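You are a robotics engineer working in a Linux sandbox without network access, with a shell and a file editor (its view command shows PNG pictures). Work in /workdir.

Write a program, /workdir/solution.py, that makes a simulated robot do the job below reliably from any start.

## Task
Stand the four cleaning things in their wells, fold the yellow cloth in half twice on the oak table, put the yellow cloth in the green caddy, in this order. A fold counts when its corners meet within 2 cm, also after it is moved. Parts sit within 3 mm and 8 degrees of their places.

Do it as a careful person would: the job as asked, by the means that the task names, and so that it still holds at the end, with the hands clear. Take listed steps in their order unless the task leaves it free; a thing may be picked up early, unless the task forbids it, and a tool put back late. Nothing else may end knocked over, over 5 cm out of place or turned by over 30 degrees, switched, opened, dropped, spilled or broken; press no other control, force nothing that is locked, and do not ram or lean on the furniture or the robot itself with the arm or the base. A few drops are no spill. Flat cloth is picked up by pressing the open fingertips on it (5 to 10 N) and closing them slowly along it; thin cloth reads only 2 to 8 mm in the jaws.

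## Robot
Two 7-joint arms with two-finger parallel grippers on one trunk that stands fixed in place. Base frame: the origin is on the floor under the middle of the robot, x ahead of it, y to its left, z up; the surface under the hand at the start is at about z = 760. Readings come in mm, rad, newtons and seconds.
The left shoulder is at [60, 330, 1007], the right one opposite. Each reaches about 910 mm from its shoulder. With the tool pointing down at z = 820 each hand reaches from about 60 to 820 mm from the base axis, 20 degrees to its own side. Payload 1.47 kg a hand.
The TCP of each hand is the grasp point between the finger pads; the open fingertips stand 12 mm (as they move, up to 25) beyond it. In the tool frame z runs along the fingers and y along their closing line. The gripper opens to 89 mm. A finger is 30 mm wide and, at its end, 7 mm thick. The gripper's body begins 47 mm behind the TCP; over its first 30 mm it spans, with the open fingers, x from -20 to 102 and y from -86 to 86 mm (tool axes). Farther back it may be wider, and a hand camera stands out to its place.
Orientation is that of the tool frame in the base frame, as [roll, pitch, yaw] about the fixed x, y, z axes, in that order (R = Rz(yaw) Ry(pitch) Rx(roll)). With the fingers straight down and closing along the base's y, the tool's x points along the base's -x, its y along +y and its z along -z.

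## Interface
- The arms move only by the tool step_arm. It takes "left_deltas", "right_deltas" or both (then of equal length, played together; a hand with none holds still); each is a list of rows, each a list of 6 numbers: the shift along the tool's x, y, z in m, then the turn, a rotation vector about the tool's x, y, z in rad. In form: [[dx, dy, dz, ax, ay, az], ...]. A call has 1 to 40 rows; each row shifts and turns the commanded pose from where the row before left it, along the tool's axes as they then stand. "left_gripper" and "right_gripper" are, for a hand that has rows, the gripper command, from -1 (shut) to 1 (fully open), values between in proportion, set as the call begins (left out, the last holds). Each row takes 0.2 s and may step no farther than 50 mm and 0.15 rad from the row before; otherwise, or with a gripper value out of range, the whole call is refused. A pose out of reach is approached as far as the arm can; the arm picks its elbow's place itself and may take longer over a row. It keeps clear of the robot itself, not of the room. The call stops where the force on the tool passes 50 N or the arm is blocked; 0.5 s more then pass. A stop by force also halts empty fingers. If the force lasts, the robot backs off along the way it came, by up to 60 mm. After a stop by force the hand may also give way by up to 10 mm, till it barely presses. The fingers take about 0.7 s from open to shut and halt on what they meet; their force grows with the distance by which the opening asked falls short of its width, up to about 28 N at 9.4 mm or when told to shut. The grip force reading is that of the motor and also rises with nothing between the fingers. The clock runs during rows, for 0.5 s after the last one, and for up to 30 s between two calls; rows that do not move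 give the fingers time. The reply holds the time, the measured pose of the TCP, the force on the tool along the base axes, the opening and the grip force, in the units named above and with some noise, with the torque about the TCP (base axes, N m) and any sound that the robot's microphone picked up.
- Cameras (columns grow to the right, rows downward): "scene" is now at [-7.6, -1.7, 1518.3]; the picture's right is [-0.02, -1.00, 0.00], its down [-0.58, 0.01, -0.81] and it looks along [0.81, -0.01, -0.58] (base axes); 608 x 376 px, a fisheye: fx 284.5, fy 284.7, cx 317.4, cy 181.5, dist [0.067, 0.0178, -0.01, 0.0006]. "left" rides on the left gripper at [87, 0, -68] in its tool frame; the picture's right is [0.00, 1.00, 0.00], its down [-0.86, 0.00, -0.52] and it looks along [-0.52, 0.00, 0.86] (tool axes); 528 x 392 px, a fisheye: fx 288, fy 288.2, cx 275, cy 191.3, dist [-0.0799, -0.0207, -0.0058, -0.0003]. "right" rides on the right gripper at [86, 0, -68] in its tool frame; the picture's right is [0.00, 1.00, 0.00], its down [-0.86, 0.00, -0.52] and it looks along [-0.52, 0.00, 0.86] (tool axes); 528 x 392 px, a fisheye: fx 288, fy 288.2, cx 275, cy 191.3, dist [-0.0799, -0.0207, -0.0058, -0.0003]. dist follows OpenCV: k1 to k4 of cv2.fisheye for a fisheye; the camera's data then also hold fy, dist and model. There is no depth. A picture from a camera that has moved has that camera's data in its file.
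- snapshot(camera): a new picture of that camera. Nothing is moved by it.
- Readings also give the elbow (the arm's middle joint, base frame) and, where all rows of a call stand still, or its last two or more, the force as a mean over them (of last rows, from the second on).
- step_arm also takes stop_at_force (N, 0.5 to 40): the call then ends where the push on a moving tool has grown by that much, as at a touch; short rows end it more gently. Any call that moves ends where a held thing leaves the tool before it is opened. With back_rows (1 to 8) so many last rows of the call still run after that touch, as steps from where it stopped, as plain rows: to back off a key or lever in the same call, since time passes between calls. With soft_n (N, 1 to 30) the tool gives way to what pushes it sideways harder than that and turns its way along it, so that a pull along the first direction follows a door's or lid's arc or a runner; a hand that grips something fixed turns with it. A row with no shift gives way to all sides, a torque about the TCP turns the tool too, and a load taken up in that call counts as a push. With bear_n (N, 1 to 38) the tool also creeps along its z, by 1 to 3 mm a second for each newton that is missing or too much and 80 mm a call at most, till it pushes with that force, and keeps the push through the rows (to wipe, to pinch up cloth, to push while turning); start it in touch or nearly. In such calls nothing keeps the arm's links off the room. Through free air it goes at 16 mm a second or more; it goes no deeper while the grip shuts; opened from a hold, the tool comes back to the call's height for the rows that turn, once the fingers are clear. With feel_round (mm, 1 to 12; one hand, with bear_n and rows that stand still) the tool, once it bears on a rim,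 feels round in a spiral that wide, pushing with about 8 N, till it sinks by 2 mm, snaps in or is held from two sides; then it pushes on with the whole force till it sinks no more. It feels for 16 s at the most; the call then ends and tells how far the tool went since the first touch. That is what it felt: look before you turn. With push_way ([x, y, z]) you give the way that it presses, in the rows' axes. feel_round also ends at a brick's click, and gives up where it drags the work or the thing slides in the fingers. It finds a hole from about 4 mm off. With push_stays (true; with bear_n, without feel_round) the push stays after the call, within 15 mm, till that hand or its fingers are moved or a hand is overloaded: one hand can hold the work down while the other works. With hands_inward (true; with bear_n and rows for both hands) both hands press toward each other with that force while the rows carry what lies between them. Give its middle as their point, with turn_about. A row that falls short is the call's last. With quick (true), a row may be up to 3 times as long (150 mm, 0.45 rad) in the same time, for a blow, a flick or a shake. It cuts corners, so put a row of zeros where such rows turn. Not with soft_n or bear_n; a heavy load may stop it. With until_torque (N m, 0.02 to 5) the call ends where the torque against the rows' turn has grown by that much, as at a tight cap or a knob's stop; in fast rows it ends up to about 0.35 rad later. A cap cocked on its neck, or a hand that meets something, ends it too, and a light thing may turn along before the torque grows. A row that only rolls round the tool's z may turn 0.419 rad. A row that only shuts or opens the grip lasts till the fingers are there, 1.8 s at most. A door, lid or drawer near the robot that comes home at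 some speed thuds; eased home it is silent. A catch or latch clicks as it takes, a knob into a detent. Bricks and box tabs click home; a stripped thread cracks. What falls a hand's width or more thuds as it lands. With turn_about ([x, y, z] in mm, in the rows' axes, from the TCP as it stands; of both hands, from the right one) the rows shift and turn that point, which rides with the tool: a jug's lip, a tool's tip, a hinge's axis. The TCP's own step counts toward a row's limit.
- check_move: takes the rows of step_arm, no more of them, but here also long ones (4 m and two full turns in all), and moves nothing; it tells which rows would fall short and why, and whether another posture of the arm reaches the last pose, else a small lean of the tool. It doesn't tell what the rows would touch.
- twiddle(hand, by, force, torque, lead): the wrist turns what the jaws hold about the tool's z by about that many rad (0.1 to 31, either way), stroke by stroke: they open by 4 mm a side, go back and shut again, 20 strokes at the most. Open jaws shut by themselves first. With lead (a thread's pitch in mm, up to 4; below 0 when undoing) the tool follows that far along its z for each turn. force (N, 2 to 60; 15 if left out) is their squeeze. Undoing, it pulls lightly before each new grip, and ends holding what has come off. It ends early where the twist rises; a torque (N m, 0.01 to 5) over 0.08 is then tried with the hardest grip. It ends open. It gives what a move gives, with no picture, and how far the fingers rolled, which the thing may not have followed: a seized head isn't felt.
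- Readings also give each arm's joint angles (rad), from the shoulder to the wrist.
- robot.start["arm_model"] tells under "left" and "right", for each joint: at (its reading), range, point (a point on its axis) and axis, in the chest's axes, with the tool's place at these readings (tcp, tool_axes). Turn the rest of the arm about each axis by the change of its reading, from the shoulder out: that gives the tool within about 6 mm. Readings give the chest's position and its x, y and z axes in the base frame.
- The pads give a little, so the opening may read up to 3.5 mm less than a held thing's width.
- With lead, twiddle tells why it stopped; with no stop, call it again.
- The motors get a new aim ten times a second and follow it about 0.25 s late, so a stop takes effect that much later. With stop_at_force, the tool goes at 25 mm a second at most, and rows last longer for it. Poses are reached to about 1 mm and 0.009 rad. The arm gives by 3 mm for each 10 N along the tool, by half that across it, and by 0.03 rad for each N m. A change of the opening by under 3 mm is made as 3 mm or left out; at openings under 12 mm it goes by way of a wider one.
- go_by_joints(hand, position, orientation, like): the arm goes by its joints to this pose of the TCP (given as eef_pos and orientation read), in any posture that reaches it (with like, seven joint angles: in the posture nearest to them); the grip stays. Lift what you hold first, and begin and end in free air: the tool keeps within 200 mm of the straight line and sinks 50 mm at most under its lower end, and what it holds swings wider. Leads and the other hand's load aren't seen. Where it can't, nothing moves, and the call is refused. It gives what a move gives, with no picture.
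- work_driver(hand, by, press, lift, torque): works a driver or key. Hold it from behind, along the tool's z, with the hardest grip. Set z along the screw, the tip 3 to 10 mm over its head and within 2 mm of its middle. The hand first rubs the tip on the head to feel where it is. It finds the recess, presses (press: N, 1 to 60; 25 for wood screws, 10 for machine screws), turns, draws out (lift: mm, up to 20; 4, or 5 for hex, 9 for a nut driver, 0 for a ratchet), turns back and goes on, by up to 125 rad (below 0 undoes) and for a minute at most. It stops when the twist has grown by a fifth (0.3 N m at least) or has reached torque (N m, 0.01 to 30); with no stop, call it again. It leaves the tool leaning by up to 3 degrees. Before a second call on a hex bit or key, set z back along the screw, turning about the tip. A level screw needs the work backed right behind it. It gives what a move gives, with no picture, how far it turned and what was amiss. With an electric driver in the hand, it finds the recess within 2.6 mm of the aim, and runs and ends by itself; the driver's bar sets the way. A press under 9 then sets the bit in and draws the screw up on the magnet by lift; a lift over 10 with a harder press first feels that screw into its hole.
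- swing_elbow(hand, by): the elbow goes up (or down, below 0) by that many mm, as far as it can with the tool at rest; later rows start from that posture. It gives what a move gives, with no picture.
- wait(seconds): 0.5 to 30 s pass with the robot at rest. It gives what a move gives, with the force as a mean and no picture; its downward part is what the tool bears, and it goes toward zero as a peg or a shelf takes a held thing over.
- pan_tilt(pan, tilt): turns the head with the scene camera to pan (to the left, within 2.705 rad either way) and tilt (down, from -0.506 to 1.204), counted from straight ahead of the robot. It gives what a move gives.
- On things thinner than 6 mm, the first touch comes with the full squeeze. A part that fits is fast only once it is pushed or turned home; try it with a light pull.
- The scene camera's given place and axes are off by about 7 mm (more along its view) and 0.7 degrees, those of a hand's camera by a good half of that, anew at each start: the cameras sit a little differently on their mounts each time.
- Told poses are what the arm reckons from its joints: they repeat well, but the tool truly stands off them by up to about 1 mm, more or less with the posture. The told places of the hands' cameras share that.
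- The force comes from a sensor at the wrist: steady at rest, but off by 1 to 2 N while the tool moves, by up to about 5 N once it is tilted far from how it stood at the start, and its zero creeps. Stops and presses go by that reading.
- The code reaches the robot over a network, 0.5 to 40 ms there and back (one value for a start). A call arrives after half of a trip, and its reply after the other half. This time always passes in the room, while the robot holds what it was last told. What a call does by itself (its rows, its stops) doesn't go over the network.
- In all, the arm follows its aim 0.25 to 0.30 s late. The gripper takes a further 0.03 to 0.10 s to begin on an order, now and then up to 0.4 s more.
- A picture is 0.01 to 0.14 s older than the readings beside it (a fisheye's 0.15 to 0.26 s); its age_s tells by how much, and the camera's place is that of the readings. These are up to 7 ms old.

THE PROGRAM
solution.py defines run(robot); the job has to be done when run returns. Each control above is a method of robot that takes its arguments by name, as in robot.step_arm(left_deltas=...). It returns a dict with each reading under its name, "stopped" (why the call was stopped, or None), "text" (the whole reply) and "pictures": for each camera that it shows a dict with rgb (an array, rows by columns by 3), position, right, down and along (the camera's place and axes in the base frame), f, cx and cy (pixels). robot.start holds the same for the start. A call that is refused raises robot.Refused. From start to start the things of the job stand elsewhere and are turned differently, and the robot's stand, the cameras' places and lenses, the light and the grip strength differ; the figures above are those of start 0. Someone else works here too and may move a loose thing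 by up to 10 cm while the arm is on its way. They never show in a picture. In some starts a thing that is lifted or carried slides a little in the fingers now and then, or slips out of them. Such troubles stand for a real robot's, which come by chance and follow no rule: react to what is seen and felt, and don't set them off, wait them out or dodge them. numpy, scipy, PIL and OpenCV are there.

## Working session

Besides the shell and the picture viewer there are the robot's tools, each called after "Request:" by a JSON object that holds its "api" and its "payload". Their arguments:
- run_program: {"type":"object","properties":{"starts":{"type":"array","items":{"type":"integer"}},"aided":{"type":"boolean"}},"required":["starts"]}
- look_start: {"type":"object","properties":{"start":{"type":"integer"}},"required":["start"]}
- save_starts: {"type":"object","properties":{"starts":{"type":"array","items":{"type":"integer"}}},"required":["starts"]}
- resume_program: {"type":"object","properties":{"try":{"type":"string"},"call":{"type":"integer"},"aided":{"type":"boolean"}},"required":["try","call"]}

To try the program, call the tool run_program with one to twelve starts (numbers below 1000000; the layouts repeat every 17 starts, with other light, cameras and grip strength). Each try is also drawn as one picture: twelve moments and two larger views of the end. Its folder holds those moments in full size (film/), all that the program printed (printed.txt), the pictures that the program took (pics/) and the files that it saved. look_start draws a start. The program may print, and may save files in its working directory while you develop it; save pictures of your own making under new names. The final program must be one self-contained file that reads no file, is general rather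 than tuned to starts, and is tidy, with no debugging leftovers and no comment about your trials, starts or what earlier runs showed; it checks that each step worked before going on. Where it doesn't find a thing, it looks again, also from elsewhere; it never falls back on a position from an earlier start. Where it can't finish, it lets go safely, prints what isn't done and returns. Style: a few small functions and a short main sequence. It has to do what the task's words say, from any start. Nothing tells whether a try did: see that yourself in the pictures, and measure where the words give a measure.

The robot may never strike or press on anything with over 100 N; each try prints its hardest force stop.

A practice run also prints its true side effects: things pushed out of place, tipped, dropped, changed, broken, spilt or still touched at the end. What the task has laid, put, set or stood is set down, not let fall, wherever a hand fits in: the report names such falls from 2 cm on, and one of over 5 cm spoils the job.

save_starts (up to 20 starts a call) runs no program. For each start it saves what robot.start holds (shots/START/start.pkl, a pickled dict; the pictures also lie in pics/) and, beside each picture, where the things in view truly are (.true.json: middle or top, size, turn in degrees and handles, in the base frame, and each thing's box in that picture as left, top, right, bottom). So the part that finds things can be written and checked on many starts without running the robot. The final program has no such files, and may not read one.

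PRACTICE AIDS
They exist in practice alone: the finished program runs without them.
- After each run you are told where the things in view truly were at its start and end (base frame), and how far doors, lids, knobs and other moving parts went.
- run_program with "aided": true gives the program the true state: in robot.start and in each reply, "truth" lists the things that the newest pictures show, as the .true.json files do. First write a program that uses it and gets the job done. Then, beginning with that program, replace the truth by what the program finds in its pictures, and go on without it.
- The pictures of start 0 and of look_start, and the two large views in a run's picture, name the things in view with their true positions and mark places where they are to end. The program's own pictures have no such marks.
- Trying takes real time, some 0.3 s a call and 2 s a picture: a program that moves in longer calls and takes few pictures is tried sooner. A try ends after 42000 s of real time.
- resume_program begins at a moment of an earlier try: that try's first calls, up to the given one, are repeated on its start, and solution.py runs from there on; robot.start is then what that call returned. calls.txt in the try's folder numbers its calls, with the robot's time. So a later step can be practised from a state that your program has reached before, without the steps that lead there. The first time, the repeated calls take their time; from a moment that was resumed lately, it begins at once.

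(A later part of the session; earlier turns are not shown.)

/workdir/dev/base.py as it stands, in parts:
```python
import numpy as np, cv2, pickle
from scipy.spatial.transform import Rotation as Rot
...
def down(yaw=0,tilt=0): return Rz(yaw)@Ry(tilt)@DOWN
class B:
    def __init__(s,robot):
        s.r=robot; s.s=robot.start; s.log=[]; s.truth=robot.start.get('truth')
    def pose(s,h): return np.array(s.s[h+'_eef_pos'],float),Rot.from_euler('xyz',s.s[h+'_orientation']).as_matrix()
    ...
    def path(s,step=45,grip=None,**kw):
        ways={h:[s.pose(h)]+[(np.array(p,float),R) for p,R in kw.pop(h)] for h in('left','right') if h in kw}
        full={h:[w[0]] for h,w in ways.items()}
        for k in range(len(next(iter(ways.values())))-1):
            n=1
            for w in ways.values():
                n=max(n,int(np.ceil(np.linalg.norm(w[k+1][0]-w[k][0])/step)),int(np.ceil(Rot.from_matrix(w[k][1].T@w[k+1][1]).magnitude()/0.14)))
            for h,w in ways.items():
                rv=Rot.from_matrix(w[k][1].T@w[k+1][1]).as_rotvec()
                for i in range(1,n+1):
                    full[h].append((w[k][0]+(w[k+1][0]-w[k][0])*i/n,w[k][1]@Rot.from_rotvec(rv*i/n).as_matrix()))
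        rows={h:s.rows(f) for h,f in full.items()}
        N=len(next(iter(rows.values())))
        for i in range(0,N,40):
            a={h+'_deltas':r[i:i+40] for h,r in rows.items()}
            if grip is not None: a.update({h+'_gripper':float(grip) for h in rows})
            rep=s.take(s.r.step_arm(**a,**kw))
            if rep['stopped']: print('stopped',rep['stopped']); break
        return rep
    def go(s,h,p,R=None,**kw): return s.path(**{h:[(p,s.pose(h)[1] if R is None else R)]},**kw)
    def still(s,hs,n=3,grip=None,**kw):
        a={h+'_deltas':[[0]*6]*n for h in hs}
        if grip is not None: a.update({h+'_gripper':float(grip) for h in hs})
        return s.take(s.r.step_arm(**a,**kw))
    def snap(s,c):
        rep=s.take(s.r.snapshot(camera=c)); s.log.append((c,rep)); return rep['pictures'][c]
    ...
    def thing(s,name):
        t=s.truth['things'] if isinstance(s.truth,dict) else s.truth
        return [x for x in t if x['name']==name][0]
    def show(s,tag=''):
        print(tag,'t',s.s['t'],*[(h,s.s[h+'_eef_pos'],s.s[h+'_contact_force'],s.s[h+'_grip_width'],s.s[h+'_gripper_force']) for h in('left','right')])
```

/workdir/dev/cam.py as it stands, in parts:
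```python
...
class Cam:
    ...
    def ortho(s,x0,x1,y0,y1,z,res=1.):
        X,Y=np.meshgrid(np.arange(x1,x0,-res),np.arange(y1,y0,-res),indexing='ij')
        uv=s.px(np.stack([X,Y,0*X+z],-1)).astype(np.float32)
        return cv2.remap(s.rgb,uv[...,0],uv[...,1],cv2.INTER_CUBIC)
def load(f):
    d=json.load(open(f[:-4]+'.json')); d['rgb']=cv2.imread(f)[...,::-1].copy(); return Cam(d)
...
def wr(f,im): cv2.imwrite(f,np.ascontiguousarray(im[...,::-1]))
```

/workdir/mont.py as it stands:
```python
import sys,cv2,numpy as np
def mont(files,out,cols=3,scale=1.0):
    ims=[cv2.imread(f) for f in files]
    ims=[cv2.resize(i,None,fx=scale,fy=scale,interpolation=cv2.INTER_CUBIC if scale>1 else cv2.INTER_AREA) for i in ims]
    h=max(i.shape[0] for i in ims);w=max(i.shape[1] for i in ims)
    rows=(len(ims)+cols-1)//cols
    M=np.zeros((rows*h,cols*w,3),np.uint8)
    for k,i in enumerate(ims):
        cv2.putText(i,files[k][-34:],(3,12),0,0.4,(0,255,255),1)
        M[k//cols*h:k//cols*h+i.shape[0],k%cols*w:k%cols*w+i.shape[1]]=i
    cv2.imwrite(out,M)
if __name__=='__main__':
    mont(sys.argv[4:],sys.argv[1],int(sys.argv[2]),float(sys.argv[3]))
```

```bash
cd /workdir; grep -E "^g |after|touch|bear|shut|lift|cloth" runs/003_start0/printed.txt | sed "s/('left[^)]*)//" | cut -c1-200; ls runs/003_start0/pics/*.png; R=runs/003_start0/pics; python3 mont.py v/a.png 3 1.2 $(ls $R/*.png | tail -6)
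```

```text
g 1 t 7.7  ('right', [459.8, -60.5, 772.5], [0.0, -0.3, 0.4], 88.7, 0.0)
   after t 8.6  ('right', [459.7, -60.4, 772.5], [-0.1, -0.1, 0.3], 88.7, 0.1)
g 0.5 t 13.5  ('right', [460.0, -60.1, 779.6], [0.3, -0.2, 0.9], 66.8, 0.6)
   after t 14.5  ('right', [460.0, -60.0, 779.6], [0.2, 0.0, 0.7], 66.8, 0.1)
g 0 t 18.7  ('right', [459.9, -60.1, 783.6], [-0.3, -0.4, 0.9], 43.9, 0.2)
   after t 19.6  ('right', [459.9, -60.0, 783.6], [-0.3, -0.4, 0.5], 43.9, 0.0)
g -0.3 t 24.3  ('right', [460.1, -60.1, 784.9], [0.2, 0.1, 0.8], 31.1, 0.0)
   after t 25.2  ('right', [460.1, -60.0, 784.9], [0.1, 0.2, 0.6], 31.1, 0.0)
g -0.6 t 29.8  ('right', [460.5, -59.8, 785.3], [0.1, 0.0, 0.7], 18.0, 0.2)
   after t 30.7  ('right', [460.4, -59.8, 785.3], [0.0, -0.2, 0.1], 18.0, 0.1)
g -1 t 35.3  ('right', [460.0, -60.6, 784.5], [0.2, -0.6, 0.7], 0.0, 22.4)
   after t 36.2  ('right', [460.0, -60.6, 784.5], [0.2, -0.3, 0.4], 0.0, 22.8)
touch t 42.3  ('right', [557.2, -298.7, 788.5], [0.4, -0.1, 2.3], 31.1, 0.3)
bear t 43.8  ('right', [558.2, -298.2, 787.6], [-0.3, 0.9, 7.1], 31.1, 0.4)
shut t 46.0  ('right', [558.7, -298.2, 787.3], [-0.5, -0.1, 7.7], 0.0, 21.1)
   cloth [[617.0, -124.0, 768.0], [551.0, -170.0, 761.0], [546.0, -328.0, 761.0], [708.0, -190.0, 762.0]] 0.29 807.0
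lift t 47.5  ('right', [555.6, -299.3, 826.9], [0.2, 0.1, 0.0], 0.0, 20.8)
   cloth [[617.0, -124.0, 768.0], [551.0, -170.0, 761.0], [544.0, -328.0, 761.0], [708.0, -190.0, 762.0]] 0.29 807.0
lift t 50.7  ('right', [520.8, -199.7, 1199.4], [0.4, 0.0, 0.1], 0.0, 20.6)
   cloth [[617.0, -124.0, 768.0], [551.0, -170.0, 761.0], [544.0, -328.0, 761.0], [708.0, -190.0, 762.0]] 0.29 807.0
   cloth [[617.0, -124.0, 768.0], [551.0, -170.0, 761.0], [544.0, -328.0, 761.0], [708.0, -190.0, 762.0]] 0.29 807.0
runs/003_start0/pics/000_left.png
runs/003_start0/pics/000_right.png
runs/003_start0/pics/000_scene.png
runs/003_start0/pics/037_right.png
runs/003_start0/pics/040_right.png
runs/003_start0/pics/043_right.png
runs/003_start0/pics/045_right.png
runs/003_start0/pics/047_scene.png
runs/003_start0/pics/049_scene.png
```

View /workdir/v/a.png

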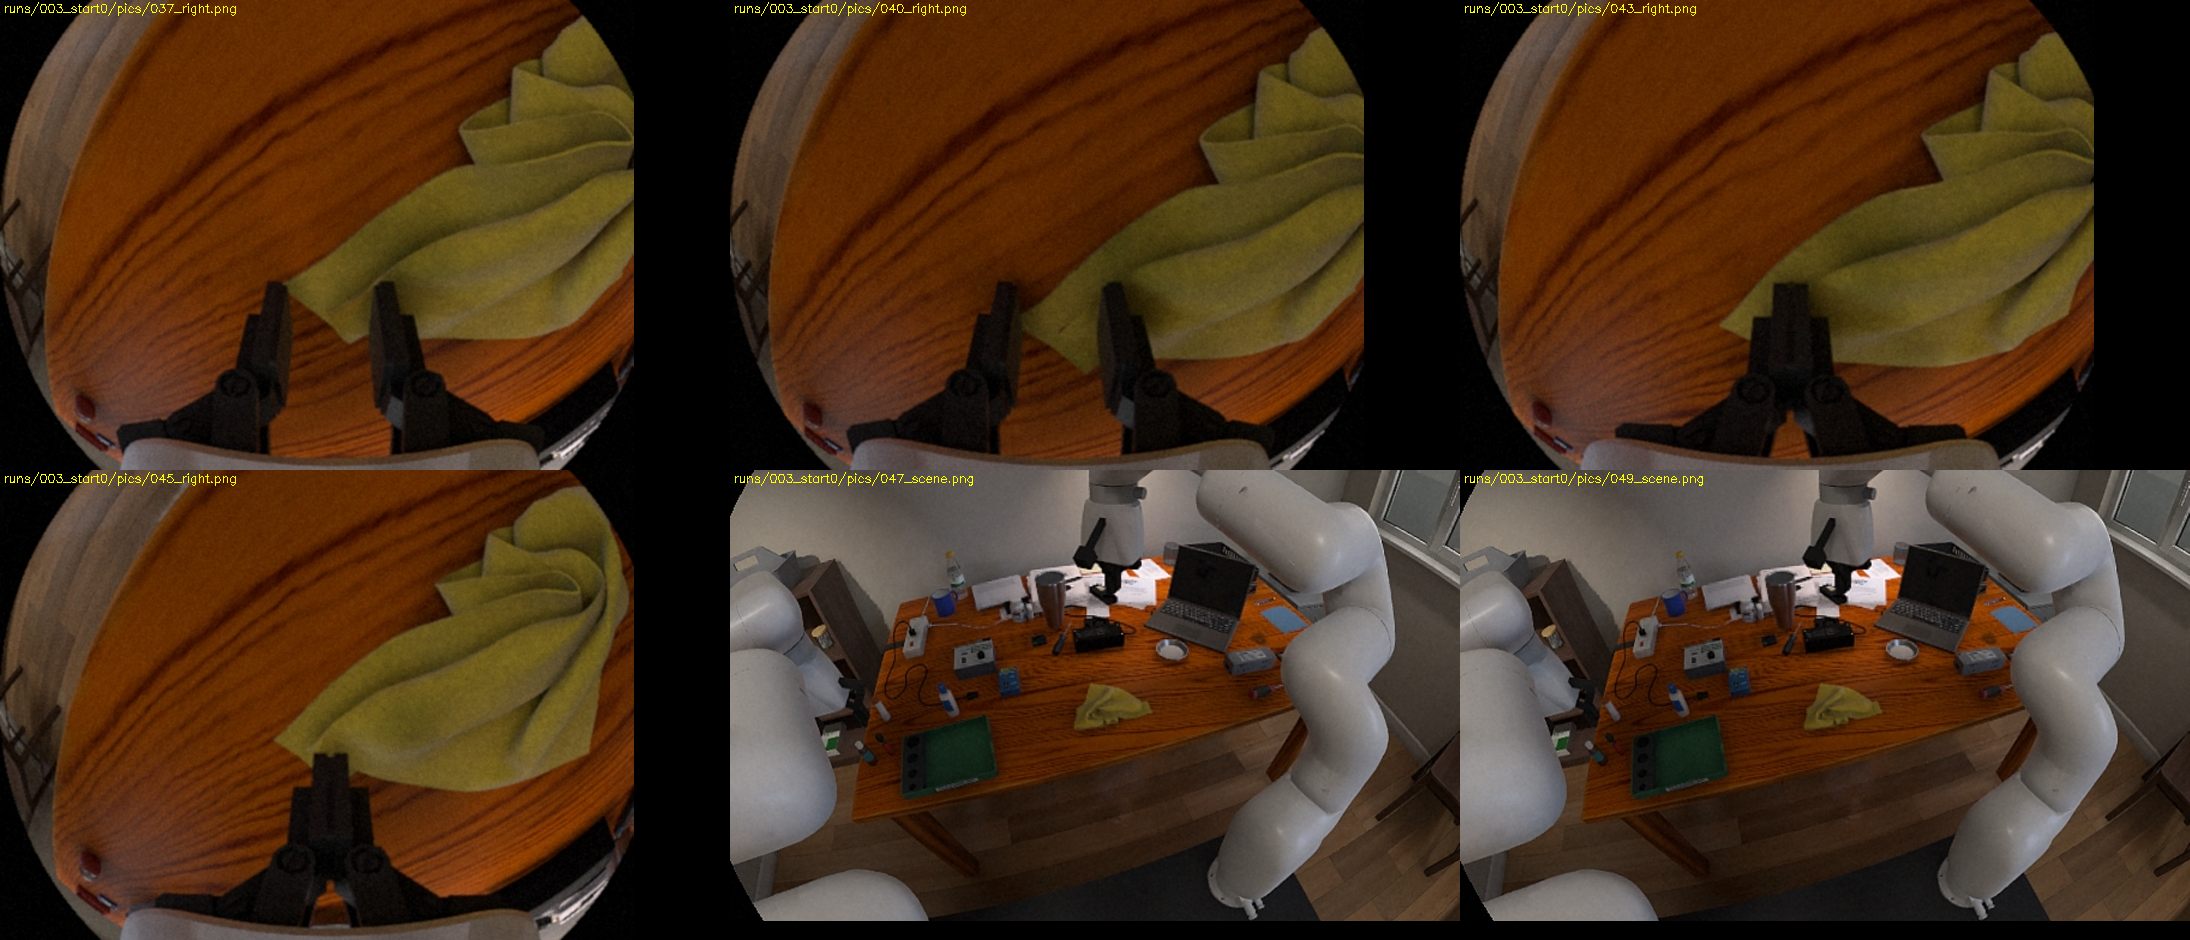

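```bash
cd /workdir
cat >> dev/base.py <<'E'
    def oc(s,tag=''):
        c=s.thing('yellow cloth'); print('   cloth',tag,c['own_corners'],c['lies_open'],c['top_z']); return np.array(c['own_corners'])
    def pinch(s,h,c,R,w=31,f=7,pic=False):
        c=np.array([c[0],c[1],0.])
        s.go(h,c+[0,0,860],R,grip=w/44.4-1); s.go(h,c+[0,0,797],R)
        s.go(h,c+[0,0,770],R,stop_at_force=3,step=3); s.show('touch',h)
        s.still([h],5,bear_n=f); s.show('bear',h)
        if pic: s.snap(h)
        s.still([h],6,bear_n=f,grip=-1); s.show('shut',h)
        if pic: s.snap(h)
E
python3 - <<'E'
import re
s=open('/workdir/dev/base.py').read()
s=s.replace("""    def show(s,tag=''):
        print(tag,'t',s.s['t'],*[(h,s.s[h+'_eef_pos'],s.s[h+'_contact_force'],s.s[h+'_grip_width'],s.s[h+'_gripper_force']) for h in('left','right')])""",
"""    def show(s,tag='',*hs):
        print(tag,'t',s.s['t'],'wall',round(time.time()-s.t0),*[(h,s.s[h+'_eef_pos'],s.s[h+'_contact_force'],s.s[h+'_grip_width'],s.s[h+'_gripper_force']) for h in hs or('left','right')])""")
s=s.replace("import numpy as np, cv2, pickle","import numpy as np, cv2, pickle, time").replace("s.log=[];","s.log=[]; s.t0=time.time();")
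s=s.replace("print('stopped',rep['stopped'])","print('stopped',rep['stopped'][:90])")
open('/workdir/dev/base.py','w').write(s)
E
cat > dev/e2.py <<'E'
def run(robot):
    b=B(robot)
    robot.pan_tilt(pan=-.3,tilt=.8)
    b.path(right=[([520,-250,950],down(-.3))],left=[([420,330,1100],down(0))])
    c=np.array([543+20,-313+22,0.])
    R=down(-np.pi/4)
    b.pinch('right',c,R,pic=True)
    b.go('right',c+[0,0,830],R,step=10); b.show('lift','right'); b.snap('right'); b.oc()
    b.go('right',[520,-200,1000],R,step=30); b.show('lift','right'); b.snap('right'); b.oc()
    b.go('right',[520,-200,1200],R,step=30); b.show('lift','right'); b.snap('scene'); b.oc()
    b.still(['right'],10); b.snap('scene'); b.oc(); b.show()
E
cat dev/base.py dev/e2.py > solution.py
```

```text
(no output)
```

Request:
{"api": "run_program", "payload": {"starts": [0], "aided": true}}

```text
start 0: the program ran to its end; ended at 21 s after 17 calls; force stops 0; side effects: none; picture: runs/004_start0/film.png
truly, at the start (base frame, mm): green caddy middle [556.0, 246.0, 773.0], turned -87.0 degrees; screen spray middle [718.0, 230.0, 818.0], turned 180.0 degrees; alcohol bottle middle [601.0, 478.0, 805.0], turned -126.0 degrees; swab tube middle [761.0, 455.0, 804.0], turned 131.0 degrees; lens brush middle [615.0, 419.0, 805.0], turned -114.0 degrees; yellow cloth middle [586.0, -190.0, 775.0], its own corners [[614.0, -122.0, 767.0], [551.0, -170.0, 761.0], [543.0, -313.0, 761.0], [700.0, -167.0, 762.0]], 27% lying open; green caddy top [557.0, 217.0, 764.0], turned -87.0 degrees; fan tester switch middle [755.0, 58.0, 788.0], turned to -9.0 degrees (shut -9.0, open 9.0); fan tester middle [791.0, 50.0, 776.0], turned -90.0 degrees; mains connector middle [765.0, 173.0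, 767.0], turned 0.0 degrees; fan tester battery middle [832.0, 50.0, 771.0], turned -90.0 degrees
truly, at the end (base frame, mm): green caddy middle [556.0, 246.0, 773.0], turned -87.0 degrees; screen spray middle [718.0, 230.0, 818.0], turned 180.0 degrees; alcohol bottle middle [601.0, 478.0, 805.0], turned -126.0 degrees; swab tube middle [761.0, 455.0, 804.0], turned 131.0 degrees; lens brush middle [615.0, 419.0, 805.0], turned -114.0 degrees; yellow cloth middle [584.0, -196.0, 773.0], its own corners [[615.0, -122.0, 767.0], [551.0, -170.0, 761.0], [549.0, -324.0, 761.0], [706.0, -181.0, 762.0]], 29% lying open; green caddy top [557.0, 217.0, 764.0], turned -87.0 degrees
truly, parts that move: fan tester switch turns from -9 (shut) to 9 (open) degrees: -9 at the start, -9 to -9 on the way, -9 at the end; blower rotor turns from 0 (shut) to 360 (open) degrees: 0 at the start, 0 to 0 on the way, 0 at the end
stopped stopped in row 5 (right hand): the force on the tool changed by as much as was asked; the 
touch t 8.5 wall 40 ('right', [562.9, -290.9, 788.3], [0.2, 0.2, 1.9], 30.8, 0.1)
bear t 10.1 wall 59 ('right', [563.9, -290.1, 787.3], [-0.6, 0.8, 6.4], 31.1, 0.7)
shut t 12.6 wall 82 ('right', [564.7, -290.1, 787.5], [1.2, 1.2, 6.3], 0.0, 21.3)
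stopped stopped in row 4 (right hand): the held thing left the tool; the commanded pose is now the
lift t 13.8 wall 94 ('right', [561.1, -291.4, 811.3], [0.4, -0.1, 0.4], 0.0, 20.9)
   cloth  [[615.0, -122.0, 767.0], [551.0, -170.0, 761.0], [549.0, -324.0, 761.0], [706.0, -181.0, 762.0]] 0.29 808.0
lift t 16.0 wall 99 ('right', [519.4, -200.2, 999.5], [-0.8, -0.2, -0.6], 0.0, 20.6)
   cloth  [[615.0, -122.0, 767.0], [551.0, -170.0, 761.0], [549.0, -324.0, 761.0], [706.0, -181.0, 762.0]] 0.29 808.0
lift t 18.0 wall 105 ('right', [520.1, -200.1, 1199.8], [0.1, 0.2, -0.1], 0.0, 20.9)
   cloth  [[615.0, -122.0, 767.0], [551.0, -170.0, 761.0], [549.0, -324.0, 761.0], [706.0, -181.0, 762.0]] 0.29 808.0
   cloth  [[615.0, -122.0, 767.0], [551.0, -170.0, 761.0], [549.0, -324.0, 761.0], [706.0, -181.0, 762.0]] 0.29 808.0
 t 20.5 wall 113 ('left', [420.6, 330.7, 1100.3], [0.1, 0.1, 0.0], 88.7, 0.1) ('right', [520.0, -200.0, 1199.8], [0.0, 0.1, 0.1], 0.0, 20.4)
```

```bash
cd /workdir; R=runs/004_start0/pics; python3 mont.py v/a.png 3 1.2 $(ls $R/*right.png | tail -4 | head -3)
```

```text
(no output)
```

View /workdir/v/a.png

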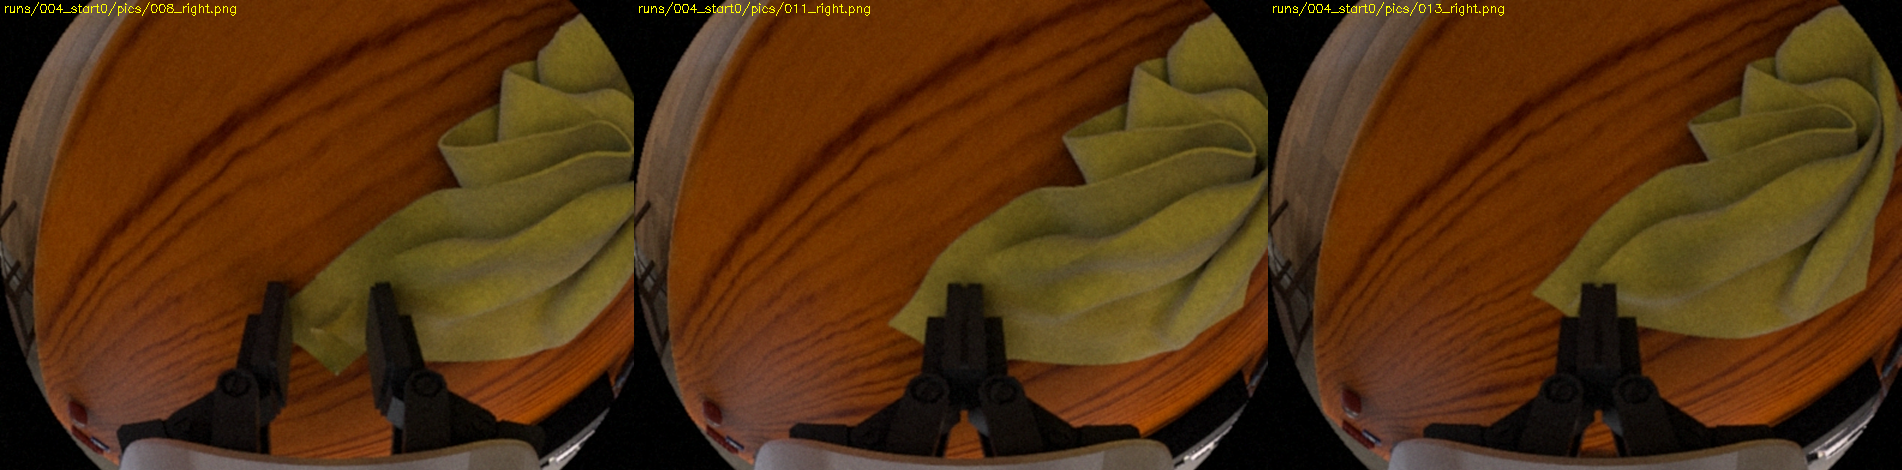

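```bash
cd /workdir
cat > dev/t1.py <<'E'
import sys; sys.path.insert(0,'dev')
from cam import *
ims=[]
for s in range(17):
    c=load(f'shots/{s}/pics/000_right.png')
    T=[t for t in json.load(open(f'shots/{s}/pics/000_right.true.json'))['things'] if t['name']=='yellow cloth'][0]
    x,y,_=T['centre']
    im=c.ortho(x-170,x+170,y-170,y+170,761,1.)
    f=cv2.GaussianBlur(im,(0,0),1).astype(float)+2
    a=f[...,1]/f[...,0]; bb=f[...,2]/f[...,1]
    m=(a>.7)&(bb<.6)&(f[...,0]>30)
    print(s,np.percentile(a[m],[5,50,95]).round(2),np.percentile(bb[m],[5,50,95]).round(2),np.median(f[m],0),'table',np.percentile(a[(a<.65)],[5,50,95]).round(2))
    cs,_=cv2.findContours(m.astype(np.uint8),cv2.RETR_EXTERNAL,cv2.CHAIN_APPROX_NONE)
    for k,p in enumerate(T['own_corners']):
        q=(int(y+170-p[1]),int(x+170-p[0])); cv2.circle(im,q,3,(0,255,255)); cv2.putText(im,str(k),q,0,.5,(255,255,255))
    ims.append(im)
ims.append(0*im)
wr('v/a.png',np.vstack([np.hstack(ims[i:i+6]) for i in (0,6,12)]))
E
python3 dev/t1.py
```

```text
0 [0.77 0.83 0.87] [0.29 0.41 0.57] [114.  93.  38.] table [0.37 0.45 0.54]
1 [0.77 0.82 0.87] [0.28 0.39 0.56] [107.  89.  36.] table [0.35 0.44 0.48]
2 [0.74 0.77 0.8 ] [0.24 0.38 0.56] [130.  99.  37.] table [0.35 0.43 0.54]
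3 [0.74 0.8  0.85] [0.19 0.35 0.54] [100.  80.  27.] table [0.34 0.43 0.49]
4 [0.73 0.8  0.85] [0.24 0.37 0.54] [109.  88.  32.] table [0.35 0.43 0.53]
5 [0.75 0.79 0.82] [0.27 0.37 0.55] [112.  88.  33.] table [0.33 0.42 0.47]
6 [0.75 0.77 0.81] [0.23 0.3  0.49] [111.  85.  25.] table [0.34 0.42 0.57]
7 [0.72 0.76 0.8 ] [0.25 0.4  0.56] [99. 76. 31.] table [0.33 0.41 0.48]
8 [0.77 0.84 0.89] [0.25 0.43 0.58] [90. 75. 32.] table [0.38 0.45 0.49]
9 [0.72 0.76 0.8 ] [0.19 0.33 0.51] [98. 75. 25.] table [0.32 0.4  0.45]
10 [0.72 0.76 0.8 ] [0.28 0.39 0.56] [95. 73. 29.] table [0.32 0.4  0.58]
11 [0.75 0.8  0.85] [0.27 0.39 0.57] [97. 78. 31.] table [0.33 0.43 0.48]
12 [0.76 0.81 0.87] [0.25 0.37 0.55] [124. 101.  38.] table [0.36 0.44 0.48]
13 [0.76 0.81 0.84] [0.26 0.39 0.56] [110.  89.  34.] table [0.35 0.43 0.46]
14 [0.77 0.85 0.89] [0.29 0.37 0.56] [129. 108.  39.] table [0.38 0.45 0.49]
15 [0.77 0.81 0.86] [0.26 0.36 0.56] [111.  89.  32.] table [0.36 0.45 0.54]
16 [0.74 0.79 0.83] [0.28 0.36 0.53] [144. 113.  40.] table [0.35 0.43 0.58]
```

View /workdir/v/a.png

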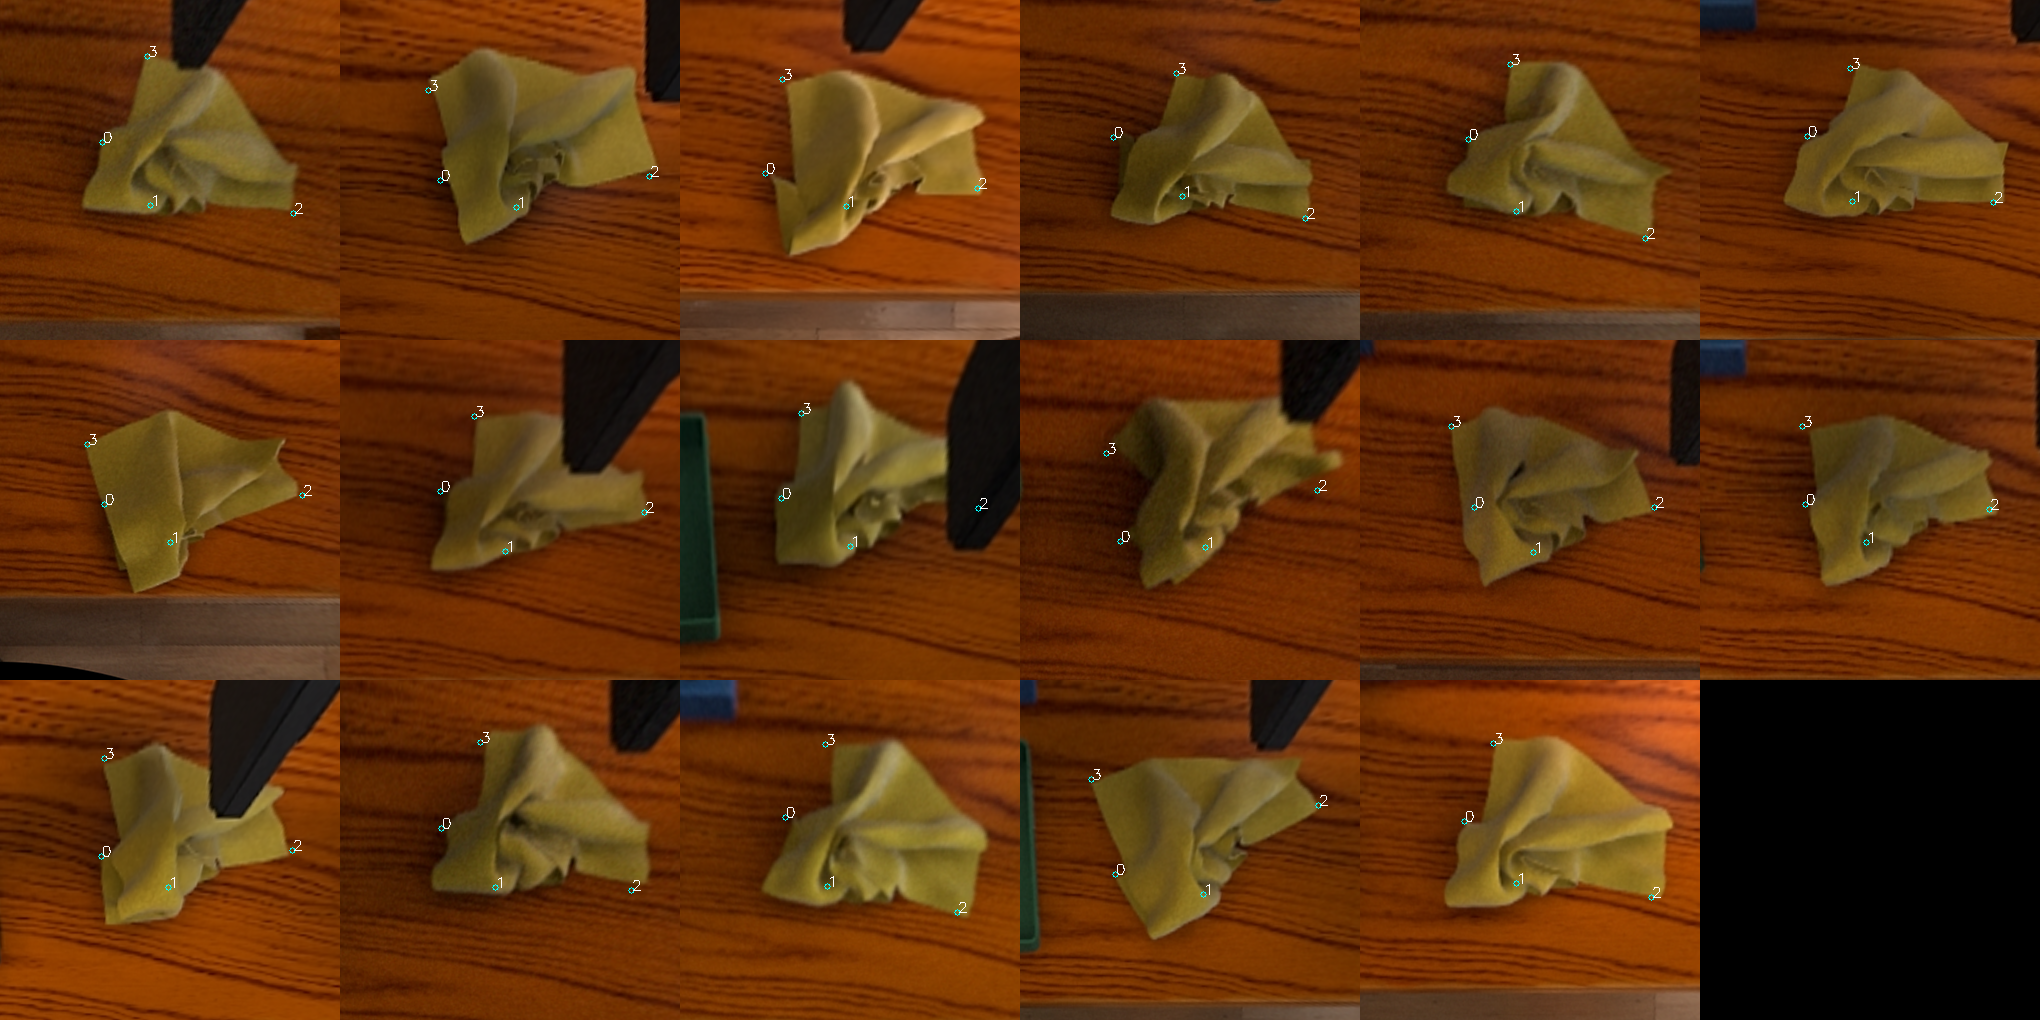

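```bash
cd /workdir
python3 - <<'E'
import json
C=[]
for s in range(17):
    C.append([t for t in json.load(open(f'/workdir/shots/{s}/pics/000_right.true.json'))['things'] if t['name']=='yellow cloth'][0]['centre'][:2])
open('/workdir/dev/base.py','a').write(f'''
CENT=np.array({C})
def which(b): return int(np.argmin(np.linalg.norm(CENT-b.thing('yellow cloth')['centre'][:2],axis=1)))
def cmask(im):
    f=cv2.GaussianBlur(im,(0,0),1).astype(float)+2
    return (f[...,1]/f[...,0]>.64)&(f[...,1]/f[...,0]<1.1)&(f[...,2]/f[...,1]<.68)&(f[...,0]>30)
def bisect(cam,p,r=25):
    m=cmask(cam.ortho(p[0]-40,p[0]+40,p[1]-40,p[1]+40,761))
    I,J=np.nonzero(m); v=np.stack([40-I,40-J],1); v=v[np.linalg.norm(v,axis=1)<r].mean(0)
    return v/np.linalg.norm(v)
def wrap(a,lo): return (a-lo)%(2*np.pi)+lo
''')
E
cat > dev/e3.py <<'E'
def run(robot):
    b=B(robot); s=which(b)
    inset,w={0:(12,65),1:(20,45),3:(30,40),4:(20,80),5:(15,45),10:(25,60)}[s]
    print('variant',s,inset,w)
    c=np.array(b.thing('yellow cloth')['centre'])
    b.path(right=[([c[0],c[1],1000],down(0,.4))],left=[([420,330,1100],down(0))])
    cam=Cam(b.snap('right')); oc=b.oc()
    for k in (3,2):
        d=bisect(cam,oc[k]); yaw=np.arctan2(d[1],d[0])
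        yaw=(yaw+0.2)%np.pi-np.pi-0.2
        R=down(yaw); p=np.array([*(oc[k][:2]+inset*d),0])
        print(k,d,yaw)
        b.pinch('right',p,R,w=w)
        b.go('right',p+[0,0,840],R,step=15); b.show('lift','right'); b.snap('right'); b.oc()
        b.go('right',p+[0,0,800],R,step=15); b.go('right',p+[0,0,800],R,grip=0); b.go('right',p+[0,0,880],R)
        if k==3: b.go('right',[c[0],c[1],1000],down(0,.4)); cam=Cam(b.snap('right')); oc=b.oc()
    b.show()
E
cat dev/base.py dev/cam.py dev/e3.py > solution.py
```

```text
(no output)
```

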